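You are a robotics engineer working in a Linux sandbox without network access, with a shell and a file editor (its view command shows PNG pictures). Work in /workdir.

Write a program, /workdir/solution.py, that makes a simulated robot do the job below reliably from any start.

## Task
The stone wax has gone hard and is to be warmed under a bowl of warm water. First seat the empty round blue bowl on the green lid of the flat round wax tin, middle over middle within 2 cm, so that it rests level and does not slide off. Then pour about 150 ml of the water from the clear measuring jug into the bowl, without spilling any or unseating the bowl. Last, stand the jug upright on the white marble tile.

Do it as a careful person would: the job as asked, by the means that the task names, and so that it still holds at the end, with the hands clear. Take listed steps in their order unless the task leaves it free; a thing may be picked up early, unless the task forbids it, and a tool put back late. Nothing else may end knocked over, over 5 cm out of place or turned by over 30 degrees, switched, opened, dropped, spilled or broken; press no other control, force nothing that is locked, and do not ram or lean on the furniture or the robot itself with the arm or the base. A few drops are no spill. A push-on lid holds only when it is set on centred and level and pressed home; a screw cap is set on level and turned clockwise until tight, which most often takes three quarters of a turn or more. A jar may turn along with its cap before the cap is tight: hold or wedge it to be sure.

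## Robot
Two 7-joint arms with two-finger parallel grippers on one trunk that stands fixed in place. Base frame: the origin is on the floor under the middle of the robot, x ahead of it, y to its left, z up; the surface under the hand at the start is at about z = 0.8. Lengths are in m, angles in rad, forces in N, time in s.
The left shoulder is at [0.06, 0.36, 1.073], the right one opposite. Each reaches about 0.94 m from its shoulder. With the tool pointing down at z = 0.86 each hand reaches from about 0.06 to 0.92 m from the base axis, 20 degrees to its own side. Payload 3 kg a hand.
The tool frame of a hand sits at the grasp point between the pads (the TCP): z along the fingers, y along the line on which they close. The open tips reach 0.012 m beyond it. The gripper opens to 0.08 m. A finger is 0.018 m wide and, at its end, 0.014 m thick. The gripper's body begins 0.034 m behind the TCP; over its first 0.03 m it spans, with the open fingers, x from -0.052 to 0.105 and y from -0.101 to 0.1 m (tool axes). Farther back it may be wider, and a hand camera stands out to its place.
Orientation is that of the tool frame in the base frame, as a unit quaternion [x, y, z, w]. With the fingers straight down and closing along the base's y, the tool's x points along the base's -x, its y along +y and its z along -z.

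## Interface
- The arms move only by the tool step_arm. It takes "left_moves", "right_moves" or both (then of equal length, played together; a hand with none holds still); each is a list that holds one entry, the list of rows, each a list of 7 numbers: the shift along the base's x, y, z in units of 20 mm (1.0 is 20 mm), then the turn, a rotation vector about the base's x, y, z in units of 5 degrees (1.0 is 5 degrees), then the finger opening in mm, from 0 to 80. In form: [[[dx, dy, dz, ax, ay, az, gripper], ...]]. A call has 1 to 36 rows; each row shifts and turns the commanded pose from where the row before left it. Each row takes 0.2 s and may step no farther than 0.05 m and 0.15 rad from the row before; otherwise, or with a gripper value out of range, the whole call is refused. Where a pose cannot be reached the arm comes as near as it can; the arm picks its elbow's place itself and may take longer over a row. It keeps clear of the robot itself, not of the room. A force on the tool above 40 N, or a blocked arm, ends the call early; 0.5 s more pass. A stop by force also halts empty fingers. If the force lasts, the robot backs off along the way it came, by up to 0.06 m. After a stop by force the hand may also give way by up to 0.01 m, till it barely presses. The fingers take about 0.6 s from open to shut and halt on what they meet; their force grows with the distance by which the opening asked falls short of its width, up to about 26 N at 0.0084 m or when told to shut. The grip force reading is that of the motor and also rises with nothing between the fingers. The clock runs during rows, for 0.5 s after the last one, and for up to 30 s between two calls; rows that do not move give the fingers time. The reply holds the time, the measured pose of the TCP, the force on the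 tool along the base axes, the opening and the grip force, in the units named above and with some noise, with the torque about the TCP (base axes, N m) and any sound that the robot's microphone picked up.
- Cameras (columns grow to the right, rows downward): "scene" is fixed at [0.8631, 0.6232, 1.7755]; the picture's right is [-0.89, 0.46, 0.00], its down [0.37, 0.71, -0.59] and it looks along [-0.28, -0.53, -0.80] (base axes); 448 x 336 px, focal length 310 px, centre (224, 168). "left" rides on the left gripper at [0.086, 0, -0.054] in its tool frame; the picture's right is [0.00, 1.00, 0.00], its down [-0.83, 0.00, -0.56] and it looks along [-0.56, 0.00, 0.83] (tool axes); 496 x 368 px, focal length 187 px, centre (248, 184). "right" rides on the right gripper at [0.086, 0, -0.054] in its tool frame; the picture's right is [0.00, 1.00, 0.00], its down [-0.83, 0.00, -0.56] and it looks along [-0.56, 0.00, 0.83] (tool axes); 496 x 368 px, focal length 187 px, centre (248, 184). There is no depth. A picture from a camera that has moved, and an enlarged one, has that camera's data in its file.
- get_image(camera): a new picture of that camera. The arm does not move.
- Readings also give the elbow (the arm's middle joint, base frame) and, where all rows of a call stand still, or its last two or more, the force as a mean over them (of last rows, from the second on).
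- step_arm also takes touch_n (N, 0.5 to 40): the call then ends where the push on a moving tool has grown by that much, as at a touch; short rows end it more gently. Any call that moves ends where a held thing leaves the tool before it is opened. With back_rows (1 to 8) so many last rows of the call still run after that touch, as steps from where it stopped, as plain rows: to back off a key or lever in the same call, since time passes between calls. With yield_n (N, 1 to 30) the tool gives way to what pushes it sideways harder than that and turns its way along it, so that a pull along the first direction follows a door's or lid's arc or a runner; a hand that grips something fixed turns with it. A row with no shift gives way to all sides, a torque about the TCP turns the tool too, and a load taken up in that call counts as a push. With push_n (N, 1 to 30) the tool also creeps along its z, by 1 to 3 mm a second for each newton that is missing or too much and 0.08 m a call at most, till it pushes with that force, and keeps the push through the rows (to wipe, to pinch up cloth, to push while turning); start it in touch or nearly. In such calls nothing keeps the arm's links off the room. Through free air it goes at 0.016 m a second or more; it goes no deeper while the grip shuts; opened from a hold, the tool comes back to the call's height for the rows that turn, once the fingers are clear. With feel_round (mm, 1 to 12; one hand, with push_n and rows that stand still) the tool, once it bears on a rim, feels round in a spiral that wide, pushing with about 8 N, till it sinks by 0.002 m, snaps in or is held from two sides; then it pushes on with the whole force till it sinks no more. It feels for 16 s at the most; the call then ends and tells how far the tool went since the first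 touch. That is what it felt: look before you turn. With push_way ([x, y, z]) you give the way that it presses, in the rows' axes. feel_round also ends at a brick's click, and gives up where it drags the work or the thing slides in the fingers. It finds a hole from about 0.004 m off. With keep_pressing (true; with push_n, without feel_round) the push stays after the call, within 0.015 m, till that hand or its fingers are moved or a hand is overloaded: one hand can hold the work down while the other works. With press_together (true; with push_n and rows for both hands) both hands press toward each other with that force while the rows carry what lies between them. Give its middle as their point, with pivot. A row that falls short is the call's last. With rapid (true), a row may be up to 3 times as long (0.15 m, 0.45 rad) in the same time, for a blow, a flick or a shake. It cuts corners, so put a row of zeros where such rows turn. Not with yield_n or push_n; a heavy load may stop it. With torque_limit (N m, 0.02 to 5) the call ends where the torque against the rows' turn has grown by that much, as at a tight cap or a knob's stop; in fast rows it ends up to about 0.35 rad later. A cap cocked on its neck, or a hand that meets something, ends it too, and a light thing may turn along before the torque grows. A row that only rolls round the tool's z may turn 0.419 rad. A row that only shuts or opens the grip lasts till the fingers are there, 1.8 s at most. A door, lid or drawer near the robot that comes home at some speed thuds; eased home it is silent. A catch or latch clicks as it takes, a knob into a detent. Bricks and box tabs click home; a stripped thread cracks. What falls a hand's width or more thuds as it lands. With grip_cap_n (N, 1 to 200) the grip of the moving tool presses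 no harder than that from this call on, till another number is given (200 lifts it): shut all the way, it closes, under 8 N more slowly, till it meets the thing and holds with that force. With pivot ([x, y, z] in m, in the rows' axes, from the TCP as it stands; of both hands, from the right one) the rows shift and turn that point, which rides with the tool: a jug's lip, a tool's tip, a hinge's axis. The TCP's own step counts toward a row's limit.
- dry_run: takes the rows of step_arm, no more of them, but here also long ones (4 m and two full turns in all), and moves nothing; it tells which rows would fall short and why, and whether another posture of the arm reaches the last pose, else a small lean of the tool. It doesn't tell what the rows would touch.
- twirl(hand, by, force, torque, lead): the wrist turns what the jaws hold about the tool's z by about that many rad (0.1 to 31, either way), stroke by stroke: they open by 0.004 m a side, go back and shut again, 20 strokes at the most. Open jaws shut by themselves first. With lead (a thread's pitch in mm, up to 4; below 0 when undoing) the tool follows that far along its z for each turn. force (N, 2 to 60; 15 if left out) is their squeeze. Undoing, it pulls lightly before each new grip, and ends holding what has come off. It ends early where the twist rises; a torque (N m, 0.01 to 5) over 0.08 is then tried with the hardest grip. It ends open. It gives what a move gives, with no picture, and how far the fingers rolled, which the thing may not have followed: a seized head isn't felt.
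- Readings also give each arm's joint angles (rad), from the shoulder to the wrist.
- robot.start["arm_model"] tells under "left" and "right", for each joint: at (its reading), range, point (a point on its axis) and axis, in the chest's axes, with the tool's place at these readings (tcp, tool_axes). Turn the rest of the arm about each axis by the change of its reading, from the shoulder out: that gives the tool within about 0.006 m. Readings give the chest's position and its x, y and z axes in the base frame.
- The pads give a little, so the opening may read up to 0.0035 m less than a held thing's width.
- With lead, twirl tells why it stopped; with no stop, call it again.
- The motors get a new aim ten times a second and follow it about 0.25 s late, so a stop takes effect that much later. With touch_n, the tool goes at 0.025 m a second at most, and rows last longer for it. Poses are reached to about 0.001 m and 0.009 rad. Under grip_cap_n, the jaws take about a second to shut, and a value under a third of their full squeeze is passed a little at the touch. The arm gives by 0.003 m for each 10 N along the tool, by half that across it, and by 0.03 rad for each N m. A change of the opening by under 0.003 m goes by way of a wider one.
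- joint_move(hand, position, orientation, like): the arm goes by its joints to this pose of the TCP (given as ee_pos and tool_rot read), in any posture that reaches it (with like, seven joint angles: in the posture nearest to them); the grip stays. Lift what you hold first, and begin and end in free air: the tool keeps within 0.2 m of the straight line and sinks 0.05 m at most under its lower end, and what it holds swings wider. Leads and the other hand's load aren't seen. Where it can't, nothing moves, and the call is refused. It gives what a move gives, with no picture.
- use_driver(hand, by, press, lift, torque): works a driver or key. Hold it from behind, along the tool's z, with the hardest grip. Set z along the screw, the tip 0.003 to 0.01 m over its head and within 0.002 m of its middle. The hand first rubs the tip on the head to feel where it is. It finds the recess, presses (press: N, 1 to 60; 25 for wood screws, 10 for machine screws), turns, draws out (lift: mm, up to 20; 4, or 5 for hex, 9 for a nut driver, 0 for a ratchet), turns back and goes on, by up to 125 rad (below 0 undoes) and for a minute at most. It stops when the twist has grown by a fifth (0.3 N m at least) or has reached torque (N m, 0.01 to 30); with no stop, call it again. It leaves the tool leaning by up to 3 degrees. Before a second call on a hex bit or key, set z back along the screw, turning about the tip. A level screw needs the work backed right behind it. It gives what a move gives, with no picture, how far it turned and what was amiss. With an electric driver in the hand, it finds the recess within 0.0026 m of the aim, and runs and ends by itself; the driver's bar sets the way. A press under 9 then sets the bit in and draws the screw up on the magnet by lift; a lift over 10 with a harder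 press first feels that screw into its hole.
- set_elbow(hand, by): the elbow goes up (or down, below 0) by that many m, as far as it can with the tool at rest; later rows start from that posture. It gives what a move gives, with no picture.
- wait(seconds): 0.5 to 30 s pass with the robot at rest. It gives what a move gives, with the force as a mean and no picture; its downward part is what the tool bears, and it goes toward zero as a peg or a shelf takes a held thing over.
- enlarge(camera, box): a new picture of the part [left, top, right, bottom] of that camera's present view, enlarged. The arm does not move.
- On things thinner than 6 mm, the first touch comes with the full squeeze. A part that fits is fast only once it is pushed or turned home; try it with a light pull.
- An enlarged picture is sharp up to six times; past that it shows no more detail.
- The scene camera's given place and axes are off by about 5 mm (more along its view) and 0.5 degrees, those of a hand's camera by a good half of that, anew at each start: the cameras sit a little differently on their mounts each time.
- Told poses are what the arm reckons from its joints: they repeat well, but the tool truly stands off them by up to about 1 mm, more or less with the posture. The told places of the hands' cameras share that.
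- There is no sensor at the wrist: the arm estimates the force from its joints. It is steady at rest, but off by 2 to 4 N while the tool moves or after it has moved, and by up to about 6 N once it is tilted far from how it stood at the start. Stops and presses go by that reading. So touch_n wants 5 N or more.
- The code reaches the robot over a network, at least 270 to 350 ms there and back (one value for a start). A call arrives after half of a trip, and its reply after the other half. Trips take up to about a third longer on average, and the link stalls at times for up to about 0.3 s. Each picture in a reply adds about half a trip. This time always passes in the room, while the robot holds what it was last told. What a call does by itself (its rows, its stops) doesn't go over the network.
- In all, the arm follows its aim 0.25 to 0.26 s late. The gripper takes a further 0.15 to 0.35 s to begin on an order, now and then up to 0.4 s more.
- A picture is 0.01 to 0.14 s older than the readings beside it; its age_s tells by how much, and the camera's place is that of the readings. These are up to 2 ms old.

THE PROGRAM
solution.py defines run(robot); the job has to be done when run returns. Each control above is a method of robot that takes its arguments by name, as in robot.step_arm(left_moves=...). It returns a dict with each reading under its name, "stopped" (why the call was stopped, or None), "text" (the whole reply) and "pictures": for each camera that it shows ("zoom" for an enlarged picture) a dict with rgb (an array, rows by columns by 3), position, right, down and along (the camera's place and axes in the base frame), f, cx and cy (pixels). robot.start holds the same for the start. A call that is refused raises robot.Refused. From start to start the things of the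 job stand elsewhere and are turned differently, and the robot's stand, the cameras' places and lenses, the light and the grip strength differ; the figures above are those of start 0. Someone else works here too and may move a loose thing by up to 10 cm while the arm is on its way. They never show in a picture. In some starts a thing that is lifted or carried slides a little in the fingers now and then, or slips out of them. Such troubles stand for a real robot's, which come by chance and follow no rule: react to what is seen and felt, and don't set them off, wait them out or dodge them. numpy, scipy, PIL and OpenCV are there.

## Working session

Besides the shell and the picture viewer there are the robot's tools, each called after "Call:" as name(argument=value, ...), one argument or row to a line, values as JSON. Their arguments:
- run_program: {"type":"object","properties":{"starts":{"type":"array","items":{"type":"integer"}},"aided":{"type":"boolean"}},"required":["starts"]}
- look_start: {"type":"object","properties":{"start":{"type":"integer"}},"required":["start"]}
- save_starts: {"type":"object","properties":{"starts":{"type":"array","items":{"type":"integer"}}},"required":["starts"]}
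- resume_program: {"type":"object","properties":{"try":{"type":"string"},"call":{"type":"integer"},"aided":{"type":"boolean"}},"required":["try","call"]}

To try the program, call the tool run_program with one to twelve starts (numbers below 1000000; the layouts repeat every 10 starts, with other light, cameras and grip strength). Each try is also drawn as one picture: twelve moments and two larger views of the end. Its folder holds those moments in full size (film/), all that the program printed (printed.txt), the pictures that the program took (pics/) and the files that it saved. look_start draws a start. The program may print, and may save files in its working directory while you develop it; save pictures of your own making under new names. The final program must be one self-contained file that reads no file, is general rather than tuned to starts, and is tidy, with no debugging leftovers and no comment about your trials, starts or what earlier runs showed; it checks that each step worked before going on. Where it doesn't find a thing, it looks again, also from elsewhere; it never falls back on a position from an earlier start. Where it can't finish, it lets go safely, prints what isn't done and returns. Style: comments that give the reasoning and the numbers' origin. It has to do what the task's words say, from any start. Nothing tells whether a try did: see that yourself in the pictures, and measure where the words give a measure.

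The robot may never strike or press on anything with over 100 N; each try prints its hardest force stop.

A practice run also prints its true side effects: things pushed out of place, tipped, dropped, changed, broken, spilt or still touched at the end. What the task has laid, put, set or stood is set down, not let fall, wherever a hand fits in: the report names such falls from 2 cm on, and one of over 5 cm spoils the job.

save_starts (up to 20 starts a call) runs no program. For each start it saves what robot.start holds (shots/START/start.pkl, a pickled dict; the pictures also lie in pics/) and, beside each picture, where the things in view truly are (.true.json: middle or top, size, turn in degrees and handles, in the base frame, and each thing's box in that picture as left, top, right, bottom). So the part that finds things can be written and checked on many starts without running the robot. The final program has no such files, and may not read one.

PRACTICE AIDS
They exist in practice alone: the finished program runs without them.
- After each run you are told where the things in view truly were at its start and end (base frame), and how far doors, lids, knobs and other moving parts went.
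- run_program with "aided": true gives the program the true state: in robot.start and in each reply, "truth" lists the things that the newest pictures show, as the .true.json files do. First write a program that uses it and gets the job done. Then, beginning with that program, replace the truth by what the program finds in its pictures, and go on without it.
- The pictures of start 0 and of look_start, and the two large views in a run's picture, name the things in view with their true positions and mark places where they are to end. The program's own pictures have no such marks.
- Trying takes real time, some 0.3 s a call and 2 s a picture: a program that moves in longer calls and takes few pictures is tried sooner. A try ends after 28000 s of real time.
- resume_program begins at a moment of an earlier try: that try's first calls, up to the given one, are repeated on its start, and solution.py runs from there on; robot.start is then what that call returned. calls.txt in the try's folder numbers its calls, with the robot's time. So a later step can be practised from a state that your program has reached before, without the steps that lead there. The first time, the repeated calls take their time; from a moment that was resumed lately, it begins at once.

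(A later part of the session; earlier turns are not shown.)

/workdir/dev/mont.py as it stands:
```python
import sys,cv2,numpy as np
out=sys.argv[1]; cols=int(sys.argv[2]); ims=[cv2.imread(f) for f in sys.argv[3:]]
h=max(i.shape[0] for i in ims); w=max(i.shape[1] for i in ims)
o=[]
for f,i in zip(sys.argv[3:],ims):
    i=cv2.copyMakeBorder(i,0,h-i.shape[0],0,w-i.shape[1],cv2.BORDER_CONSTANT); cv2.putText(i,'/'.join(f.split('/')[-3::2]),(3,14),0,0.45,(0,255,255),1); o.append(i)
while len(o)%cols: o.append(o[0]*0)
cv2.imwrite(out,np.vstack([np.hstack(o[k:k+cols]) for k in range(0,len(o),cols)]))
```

Call:
run_program(
  starts=[1,2,4,7,8],
  aided=true,
)

```text
start 1: the program ran to its end; ended at 240 s after 141 calls; force stops 0; side effects: none; picture: runs/036_start1/film.png
truly, at the start (base frame, m): water bowl middle [0.656, 0.454, 0.84], turned 10.0 degrees; wax tin lid middle [0.65, 0.124, 0.825], turned -90.0 degrees; measuring jug middle [0.515, -0.345, 0.872], turned -42.0 degrees; marble floor tile middle [0.825, -0.367, 0.804], turned 99.0 degrees; stone wax tin middle [0.65, 0.124, 0.814], turned -90.0 degrees
truly, at the end (base frame, m): water bowl middle [0.648, 0.126, 0.872], turned -68.0 degrees; wax tin lid middle [0.65, 0.124, 0.825], turned -90.0 degrees; measuring jug middle [0.812, -0.372, 0.881], turned -148.0 degrees; marble floor tile middle [0.825, -0.367, 0.804], turned 99.0 degrees
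truly, parts that move: right bench drawer slides from 0 (shut) to 360 (open) mm: 0 at the start, 0 to 0 on the way, 0 at the end; left bench drawer slides from 0 (shut) to 360 (open) mm: 0 at the start, 0 to 0 on the way, 0 at the end
Done: the bowl is on the tin with about 147 ml, the jug on the tile.

start 2: the program ran to its end; ended at 199 s after 121 calls; force stops 0; side effects: none; picture: runs/036_start2/film.png
truly, at the start (base frame, m): water bowl middle [0.751, 0.366, 0.84], turned 124.0 degrees; wax tin lid middle [0.707, 0.0, 0.825], turned -90.0 degrees; measuring jug middle [0.616, -0.327, 0.872], turned -81.0 degrees; marble floor tile middle [0.89, -0.389, 0.804], turned -31.0 degrees
truly, at the end (base frame, m): water bowl middle [0.706, -0.002, 0.872], turned 51.0 degrees; measuring jug middle [0.876, -0.401, 0.881], turned -149.0 degrees; marble floor tile middle [0.89, -0.389, 0.804], turned -31.0 degrees
truly, parts that move: right bench drawer slides from 0 (shut) to 360 (open) mm: 0 at the start, 0 to 0 on the way, 0 at the end; left bench drawer slides from 0 (shut) to 360 (open) mm: 0 at the start, 0 to 0 on the way, 0 at the end
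Could not find the things: the jug has slid too far in the fingers.
Done: the bowl is on the tin with about 149 ml, the jug on the tile.

start 4: the program ran to its end; ended at 282 s after 164 calls; force stops 0; side effects: none; picture: runs/036_start4/film.png
truly, at the start (base frame, m): water bowl middle [0.841, 0.284, 0.84], turned 16.0 degrees; wax tin lid middle [0.706, 0.0, 0.825], turned -90.0 degrees; measuring jug middle [0.65, -0.297, 0.872], turned 6.0 degrees; marble floor tile middle [0.899, -0.223, 0.804], turned -170.0 degrees; stone wax tin middle [0.706, 0.0, 0.814], turned -90.0 degrees
truly, at the end (base frame, m): water bowl middle [0.701, -0.001, 0.872], turned -39.0 degrees; measuring jug middle [0.89, -0.235, 0.881], turned -138.0 degrees; marble floor tile middle [0.899, -0.223, 0.804], turned -170.0 degrees
truly, parts that move: right bench drawer slides from 0 (shut) to 360 (open) mm: 0 at the start, 0 to 0 on the way, 0 at the end; left bench drawer slides from 0 (shut) to 360 (open) mm: 0 at the start, 0 to 0 on the way, 0 at the end
Could not seat the bowl: the left fingers did not close on the wall.
Done: the bowl is on the tin with about 149 ml, the jug on the tile.

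start 7: the program ran to its end; ended at 270 s after 159 calls; force stops 0; side effects: none; picture: runs/036_start7/film.png
truly, at the start (base frame, m): water bowl middle [0.721, 0.274, 0.84], turned 120.0 degrees; wax tin lid middle [0.655, 0.05, 0.825], turned -90.0 degrees; measuring jug middle [0.642, -0.346, 0.872], turned 19.0 degrees; marble floor tile middle [0.902, -0.287, 0.804], turned 139.0 degrees; stone wax tin middle [0.655, 0.05, 0.814], turned -90.0 degrees
truly, at the end (base frame, m): water bowl middle [0.655, 0.055, 0.872], turned 58.0 degrees; wax tin lid middle [0.655, 0.05, 0.825], turned -90.0 degrees; measuring jug middle [0.892, -0.293, 0.881], turned -144.0 degrees; marble floor tile middle [0.902, -0.287, 0.804], turned 139.0 degrees
truly, parts that move: right bench drawer slides from 0 (shut) to 360 (open) mm: 0 at the start, 0 to 0 on the way, 0 at the end; left bench drawer slides from 0 (shut) to 360 (open) mm: 0 at the start, 0 to 0 on the way, 0 at the end
Done: the bowl is on the tin with about 147 ml, the jug on the tile.

start 8: the program ran to its end; ended at 277 s after 149 calls; force stops 0; side effects: none; picture: runs/036_start8/film.png
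truly, at the start (base frame, m): water bowl middle [0.707, 0.17, 0.84], turned 48.0 degrees; wax tin lid middle [0.715, -0.05, 0.825], turned -90.0 degrees; measuring jug middle [0.56, -0.255, 0.872], turned 108.0 degrees; marble floor tile middle [0.804, -0.444, 0.804], turned -47.0 degrees; stone wax tin middle [0.715, -0.05, 0.814], turned -90.0 degrees; wipe on the roll middle [0.953, -0.009, 0.908], its own corners [[1.0, -0.03, 0.801], [1.002, -0.029, 1.012], [0.962, 0.042, 1.015], [0.966, 0.043, 0.803]], 3% lying open
truly, at the end (base frame, m): water bowl middle [0.718, -0.049, 0.872], turned -14.0 degrees; wax tin lid middle [0.715, -0.05, 0.825], turned -90.0 degrees; measuring jug middle [0.792, -0.448, 0.881], turned -157.0 degrees; marble floor tile middle [0.804, -0.444, 0.804], turned -47.0 degrees
truly, parts that move: right bench drawer slides from 0 (shut) to 360 (open) mm: 0 at the start, 0 to 0 on the way, 0 at the end; left bench drawer slides from 0 (shut) to 360 (open) mm: 0 at the start, 0 to 0 on the way, 0 at the end
Done: the bowl is on the tin with about 149 ml, the jug on the tile.
```

```bash
cd /workdir && grep -c "> make_room" runs/036_start*/out.txt; grep -h "NEAR" runs/036_start*/out.txt; cp dev/core.py solution.py && cmp solution.py runs/035_start110/solution.py && echo "identical to the file tried on 110-119"
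```

```text
runs/036_start1/out.txt:1
runs/036_start2/out.txt:0
runs/036_start4/out.txt:1
runs/036_start7/out.txt:1
runs/036_start8/out.txt:1
NEAR yaw 160
NEAR yaw 293
NEAR yaw 284
NEAR yaw 249
NEAR yaw 21
identical to the file tried on 110-119
```

Call:
run_program(
  starts=[3420,3421,3422,3423,3424,3425,3426,3427,3428,3429],
)

```text
start 3420: the program ran to its end; ended at 164 s after 93 calls; force stops 0; side effects: none; picture: runs/037_start3420/film.png
truly, at the start (base frame, m): water bowl middle [0.681, 0.431, 0.84], turned 85.0 degrees; wax tin lid middle [0.653, 0.05, 0.825], turned -90.0 degrees; measuring jug middle [0.617, -0.45, 0.872], turned -19.0 degrees; marble floor tile middle [0.821, -0.174, 0.804], turned 153.0 degrees; stone wax tin middle [0.653, 0.05, 0.814], turned -90.0 degrees
truly, at the end (base frame, m): water bowl middle [0.654, 0.05, 0.872], turned 8.0 degrees; wax tin lid middle [0.653, 0.05, 0.825], turned -90.0 degrees; measuring jug middle [0.813, -0.181, 0.881], turned -133.0 degrees; marble floor tile middle [0.821, -0.174, 0.804], turned 153.0 degrees
truly, parts that move: left bench drawer slides from 0 (shut) to 360 (open) mm: 0 at the start, 0 to 0 on the way, 0 at the end; right bench drawer slides from 0 (shut) to 360 (open) mm: 0 at the start, 0 to 0 on the way, 0 at the end
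Done: the bowl is on the tin with about 147 ml, the jug on the tile.

start 3421: the program ran to its end; ended at 167 s after 94 calls; force stops 0; side effects: none; picture: runs/037_start3421/film.png
truly, at the start (base frame, m): water bowl middle [0.656, 0.454, 0.84], turned 10.0 degrees; wax tin lid middle [0.65, 0.124, 0.825], turned -90.0 degrees; measuring jug middle [0.515, -0.345, 0.872], turned -42.0 degrees; marble floor tile middle [0.825, -0.367, 0.804], turned 99.0 degrees; stone wax tin middle [0.65, 0.124, 0.814], turned -90.0 degrees
truly, at the end (base frame, m): water bowl middle [0.647, 0.123, 0.872], turned -70.0 degrees; wax tin lid middle [0.65, 0.124, 0.825], turned -90.0 degrees; measuring jug middle [0.81, -0.373, 0.881], turned -147.0 degrees; marble floor tile middle [0.825, -0.367, 0.804], turned 99.0 degrees
truly, parts that move: left bench drawer slides from 0 (shut) to 360 (open) mm: 0 at the start, 0 to 0 on the way, 0 at the end
Done: the bowl is on the tin with about 147 ml, the jug on the tile.

start 3422: the program ran to its end; ended at 161 s after 93 calls; force stops 0; side effects: none; picture: runs/037_start3422/film.png
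truly, at the start (base frame, m): water bowl middle [0.751, 0.366, 0.84], turned 124.0 degrees; wax tin lid middle [0.707, 0.0, 0.825], turned -90.0 degrees; measuring jug middle [0.616, -0.326, 0.872], turned -81.0 degrees; marble floor tile middle [0.89, -0.389, 0.804], turned -31.0 degrees; stone wax tin middle [0.707, 0.0, 0.814], turned -90.0 degrees
truly, at the end (base frame, m): water bowl middle [0.71, 0.001, 0.872], turned 52.0 degrees; wax tin lid middle [0.707, 0.0, 0.825], turned -90.0 degrees; measuring jug middle [0.881, -0.397, 0.881], turned -148.0 degrees; marble floor tile middle [0.89, -0.389, 0.804], turned -31.0 degrees
truly, parts that move: left bench drawer slides from 0 (shut) to 360 (open) mm: 0 at the start, 0 to 0 on the way, 0 at the end; right bench drawer slides from 0 (shut) to 360 (open) mm: 0 at the start, 0 to 0 on the way, 0 at the end
Done: the bowl is on the tin with about 147 ml, the jug on the tile.

start 3423: the program ran to its end; ended at 165 s after 97 calls; force stops 0; side effects: none; picture: runs/037_start3423/film.png
truly, at the start (base frame, m): water bowl middle [0.828, 0.35, 0.84], turned -124.0 degrees; wax tin lid middle [0.7, -0.048, 0.825], turned -90.0 degrees; measuring jug middle [0.565, -0.452, 0.872], turned -28.0 degrees; marble floor tile middle [0.928, -0.322, 0.804], turned 163.0 degrees
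truly, at the end (base frame, m): water bowl middle [0.699, -0.048, 0.872], turned 168.0 degrees; measuring jug middle [0.907, -0.327, 0.881], turned -145.0 degrees; marble floor tile middle [0.928, -0.322, 0.804], turned 163.0 degrees
truly, parts that move: left bench drawer slides from 0 (shut) to 360 (open) mm: 0 at the start, 0 to 0 on the way, 0 at the end; right bench drawer slides from 0 (shut) to 360 (open) mm: 0 at the start, 0 to 0 on the way, 0 at the end
Done: the bowl is on the tin with about 147 ml, the jug on the tile.

start 3424: the program ran to its end; ended at 178 s after 100 calls; force stops 0; side effects: none; picture: runs/037_start3424/film.png
truly, at the start (base frame, m): water bowl middle [0.841, 0.284, 0.84], turned 16.0 degrees; wax tin lid middle [0.706, 0.0, 0.825], turned -90.0 degrees; measuring jug middle [0.65, -0.297, 0.872], turned 6.0 degrees; marble floor tile middle [0.899, -0.223, 0.804], turned -170.0 degrees
truly, at the end (base frame, m): water bowl middle [0.703, -0.001, 0.872], turned -48.0 degrees; measuring jug middle [0.887, -0.234, 0.881], turned -140.0 degrees; marble floor tile middle [0.899, -0.223, 0.804], turned -170.0 degrees
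truly, parts that move: left bench drawer slides from 0 (shut) to 360 (open) mm: 0 at the start, 0 to 0 on the way, 0 at the end; right bench drawer slides from 0 (shut) to 360 (open) mm: 0 at the start, 0 to 0 on the way, 0 at the end
Done: the bowl is on the tin with about 149 ml, the jug on the tile.

start 3425: the program ran to its end; ended at 165 s after 96 calls; force stops 0; side effects: none; picture: runs/037_start3425/film.png
truly, at the start (base frame, m): water bowl middle [0.551, 0.305, 0.84], turned 170.0 degrees; wax tin lid middle [0.65, -0.131, 0.825], turned -90.0 degrees; measuring jug middle [0.512, -0.534, 0.872], turned -152.0 degrees; marble floor tile middle [0.845, -0.502, 0.804], turned -77.0 degrees; stone wax tin middle [0.65, -0.131, 0.814], turned -90.0 degrees
truly, at the end (base frame, m): water bowl middle [0.652, -0.13, 0.872], turned 106.0 degrees; measuring jug middle [0.832, -0.504, 0.881], turned -156.0 degrees; marble floor tile middle [0.845, -0.502, 0.804], turned -77.0 degrees
truly, parts that move: left bench drawer slides from 0 (shut) to 360 (open) mm: 0 at the start, 0 to 0 on the way, 0 at the end; right bench drawer slides from 0 (shut) to 360 (open) mm: 0 at the start, 0 to 0 on the way, 0 at the end
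Done: the bowl is on the tin with about 155 ml, the jug on the tile.

start 3426: the program ran to its end; ended at 208 s after 118 calls; force stops 0; side effects: none; picture: runs/037_start3426/film.png
truly, at the start (base frame, m): water bowl middle [0.693, 0.369, 0.84], turned 35.0 degrees; wax tin lid middle [0.732, 0.0, 0.825], turned -90.0 degrees; measuring jug middle [0.605, -0.484, 0.872], turned -71.0 degrees; marble floor tile middle [0.936, -0.199, 0.804], turned 68.0 degrees; stone wax tin middle [0.732, 0.0, 0.814], turned -90.0 degrees
truly, at the end (base frame, m): water bowl middle [0.73, 0.0, 0.872], turned -34.0 degrees; measuring jug middle [0.899, -0.22, 0.881], turned -136.0 degrees; marble floor tile middle [0.936, -0.199, 0.804], turned 68.0 degrees
truly, parts that move: left bench drawer slides from 0 (shut) to 360 (open) mm: 0 at the start, 0 to 0 on the way, 0 at the end; right bench drawer slides from 0 (shut) to 360 (open) mm: 0 at the start, 0 to 0 on the way, 0 at the end
Could not seat the bowl: the bowl has slid to the finger tips.
Done: the bowl is on the tin with about 149 ml, the jug on the tile.

start 3427: the program ran to its end; ended at 171 s after 100 calls; force stops 0; side effects: none; picture: runs/037_start3427/film.png
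truly, at the start (base frame, m): water bowl middle [0.721, 0.274, 0.84], turned 120.0 degrees; wax tin lid middle [0.655, 0.05, 0.825], turned -90.0 degrees; measuring jug middle [0.642, -0.346, 0.872], turned 19.0 degrees; marble floor tile middle [0.902, -0.287, 0.804], turned 139.0 degrees; stone wax tin middle [0.655, 0.05, 0.814], turned -90.0 degrees
truly, at the end (base frame, m): water bowl middle [0.656, 0.05, 0.872], turned 65.0 degrees; wax tin lid middle [0.655, 0.05, 0.825], turned -90.0 degrees; measuring jug middle [0.892, -0.293, 0.881], turned -141.0 degrees; marble floor tile middle [0.902, -0.287, 0.804], turned 139.0 degrees
truly, parts that move: left bench drawer slides from 0 (shut) to 360 (open) mm: 0 at the start, 0 to 0 on the way, 0 at the end; right bench drawer slides from 0 (shut) to 360 (open) mm: 0 at the start, 0 to 0 on the way, 0 at the end
Done: the bowl is on the tin with about 149 ml, the jug on the tile.

start 3428: the program ran to its end; ended at 285 s after 148 calls; force stops 0; side effects: none; picture: runs/037_start3428/film.png
truly, at the start (base frame, m): water bowl middle [0.707, 0.17, 0.84], turned 48.0 degrees; wax tin lid middle [0.715, -0.05, 0.825], turned -90.0 degrees; measuring jug middle [0.56, -0.255, 0.872], turned 108.0 degrees; marble floor tile middle [0.804, -0.444, 0.804], turned -47.0 degrees
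truly, at the end (base frame, m): water bowl middle [0.715, -0.05, 0.872], turned -19.0 degrees; measuring jug middle [0.787, -0.446, 0.881], turned -152.0 degrees; marble floor tile middle [0.804, -0.444, 0.804], turned -47.0 degrees
truly, parts that move: right bench drawer slides from 0 (shut) to 360 (open) mm: 0 at the start, 0 to 0 on the way, 0 at the end; left bench drawer slides from 0 (shut) to 360 (open) mm: 0 at the start, 0 to 0 on the way, 0 at the end
Could not seat the bowl: the left fingers did not close on the wall.
Could not seat the bowl: the bowl has slid to the finger tips.
Could not seat the bowl: the left hand lost its load.
Done: the bowl is on the tin with about 144 ml, the jug on the tile.

start 3429: the program ran to its end; ended at 218 s after 124 calls; force stops 0; side effects: none; picture: runs/037_start3429/film.png
truly, at the start (base frame, m): water bowl middle [0.79, 0.457, 0.84], turned 165.0 degrees; wax tin lid middle [0.695, 0.0, 0.825], turned -90.0 degrees; measuring jug middle [0.611, -0.17, 0.872], turned 95.0 degrees; marble floor tile middle [0.887, -0.172, 0.804], turned 152.0 degrees; stone wax tin middle [0.695, 0.0, 0.814], turned -90.0 degrees; wipe on the roll middle [0.953, 0.041, 0.908], its own corners [[1.0, 0.02, 0.801], [1.002, 0.021, 1.012], [0.962, 0.092, 1.015], [0.966, 0.092, 0.803]], 3% lying open; started roll of wipes middle [0.97, 0.05, 0.91], turned -90.0 degrees
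truly, at the end (base frame, m): water bowl middle [0.696, 0.0, 0.872], turned 88.0 degrees; wax tin lid middle [0.695, 0.0, 0.825], turned -90.0 degrees; measuring jug middle [0.882, -0.18, 0.881], turned -133.0 degrees; marble floor tile middle [0.887, -0.172, 0.804], turned 152.0 degrees
truly, parts that move: left bench drawer slides from 0 (shut) to 360 (open) mm: 0 at the start, 0 to 0 on the way, 0 at the end
Could not pour the water: the jug has slid too far in the fingers.
Done: the bowl is on the tin with about 141 ml, the jug on the tile.
```

View /workdir/runs/037_start3428/film.png

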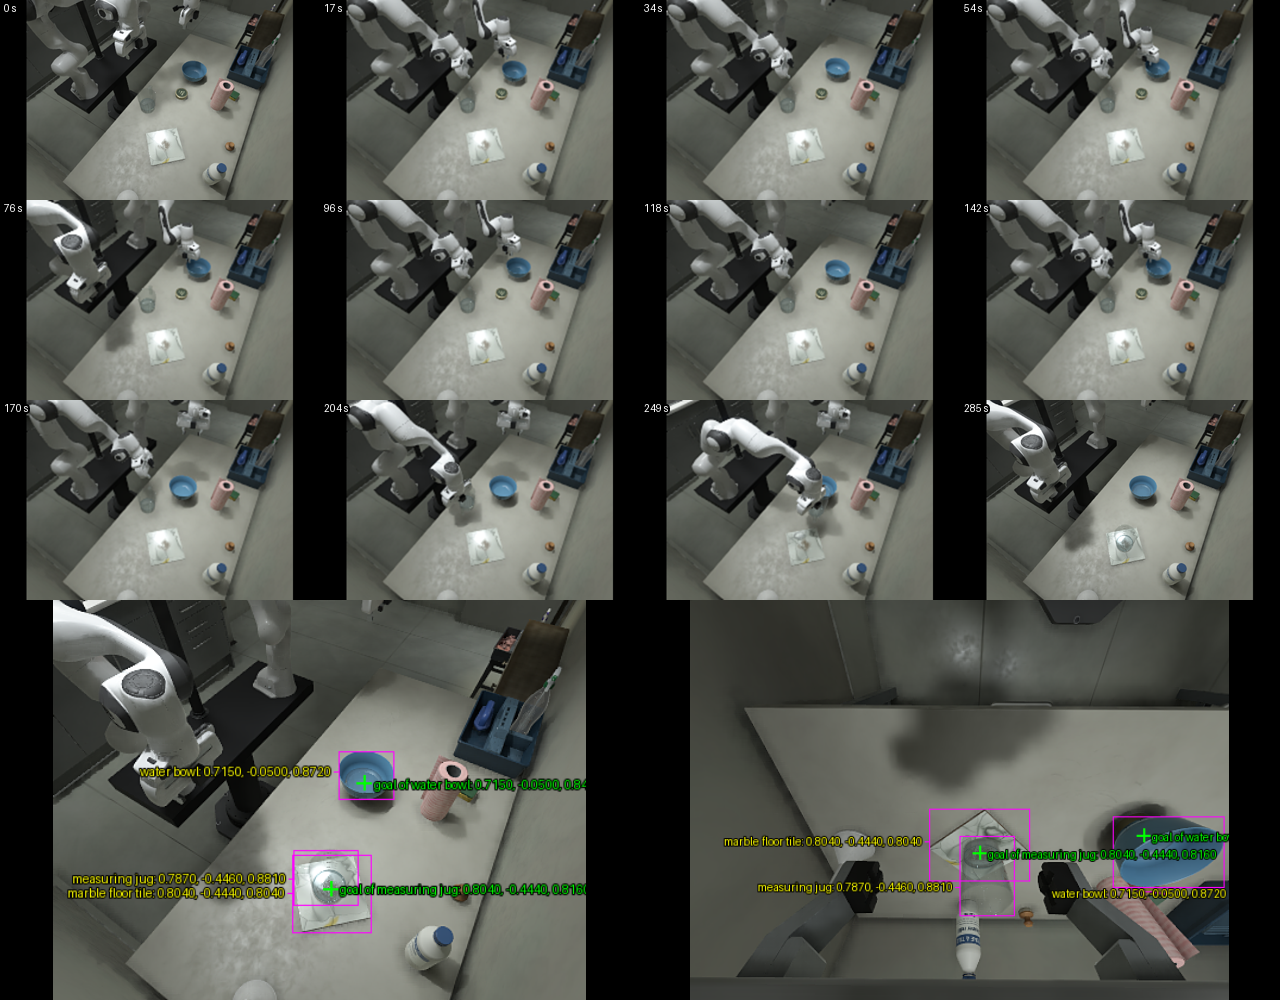

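```bash
cd /workdir && python3 dev/xcheck.py 037; cmp solution.py runs/037_start3428/solution.py && cmp solution.py dev/core.py && echo same; python3 -m pyflakes solution.py 2>&1 | head; python3 dev/mont.py /tmp/ends.png 5 $(for d in runs/037_start*; do ls $d/film/11_*; done); ls runs/037_start3428/pics | grep png | tr '\n' ' '
```

```text
420 [('062', 42.3, 0.79), ('067', 42.2, 0.82), ('071', 42.4, 0.84), ('099', 23.6, 0.77)] -> 151 ml
421 [('062', 41.5, 0.88), ('068', 42.9, 0.89), ('096', 23.5, 0.78), ('101', 22.8, 0.79)] -> 156 ml
422 [('062', 44.7, 0.8), ('067', 44.5, 0.78), ('095', 24.0, 0.72), ('100', 24.9, 0.77)] -> 165 ml
423 [('065', 44.0, 0.78), ('071', 43.5, 0.81), ('100', 25.8, 0.75), ('105', 24.9, 0.79)] -> 143 ml
424 [('071', 41.2, 0.63), ('076', 41.4, 0.71), ('080', 41.7, 0.7), ('108', 23.5, 0.66)] -> 146 ml
425 [('062', 38.2, 0.85), ('067', 38.2, 0.88), ('071', 39.2, 0.87), ('099', 19.9, 0.82), ('104', 19.6, 0.84)] -> 154 ml
426 [('091', 43.6, 0.71), ('096', 42.5, 0.71), ('100', 41.8, 0.69), ('129', 24.1, 0.66)] -> 142 ml
427 [('070', 41.3, 0.75), ('076', 41.4, 0.83), ('105', 22.9, 0.74), ('110', 23.4, 0.76)] -> 148 ml
428 [('130', 43.0, 0.8), ('136', 40.3, 0.83), ('139', 40.7, 0.84), ('165', 21.9, 0.8)] -> 150 ml
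429 [('061', 49.3, 0.74), ('069', 46.6, 0.38), ('072', 37.3, 0.79), ('101', 48.0, 0.78), ('106', 47.3, 0.78), ('109', 47.2, 0.78), ('136', 29.9, 0.75)] -> 141 ml
same
python3.13: No module named pyflakes
000_left.png 000_right.png 000_scene.png 002_right.png 005_left.png 006_left.png 007_right.png 013_left.png 014_zoom.png 025_left.png 026_right.png 032_left.png 033_zoom.png 042_right.png 043_zoom.png 044_left.png 045_zoom.png 056_left.png 058_right.png 063_left.png 064_zoom.png 077_left.png 078_right.png 083_left.png 084_zoom.png 093_right.png 094_zoom.png 095_left.png 096_zoom.png 099_left.png 100_zoom.png 104_zoom.png 108_zoom.png 109_left.png 110_zoom.png 116_right.png 117_zoom.png 121_right.png 125_right.png 126_zoom.png 129_right.png 130_zoom.png 135_right.png 136_zoom.png 138_right.png 139_zoom.png 140_left.png 141_zoom.png 149_zoom.png 156_zoom.png 160_left.png 161_zoom.png 164_right.png 165_zoom.png 169_right.png 174_right.png 175_right.png 176_left.png 177_zoom.png 
```

View /tmp/ends.png

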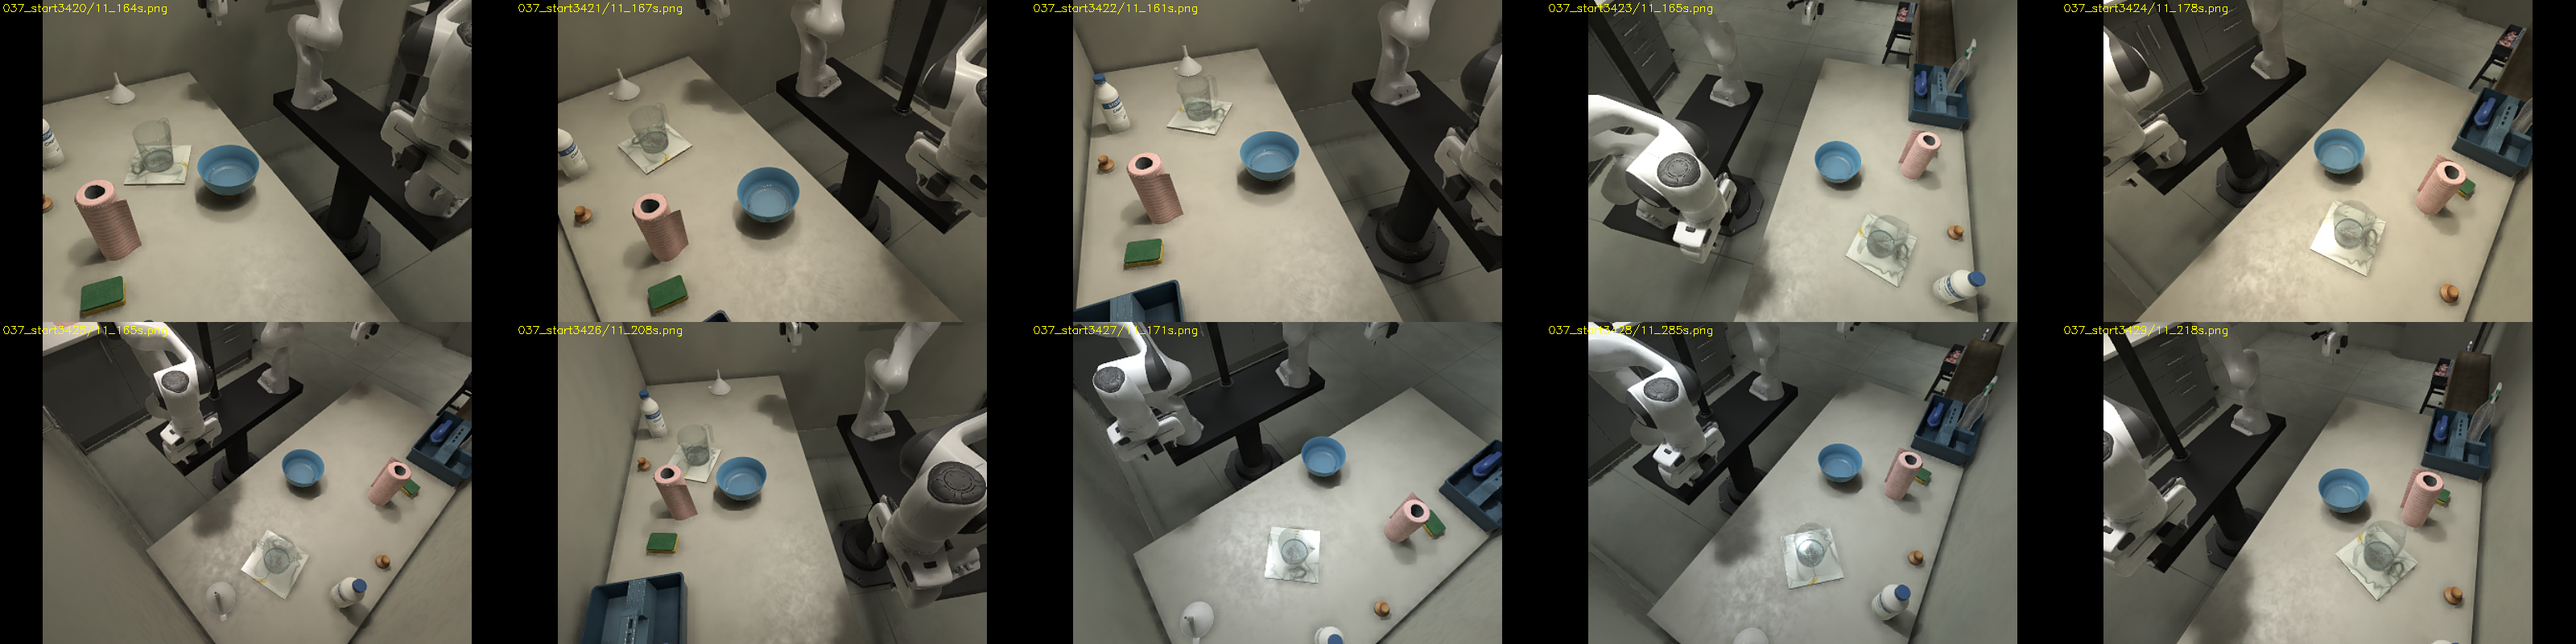

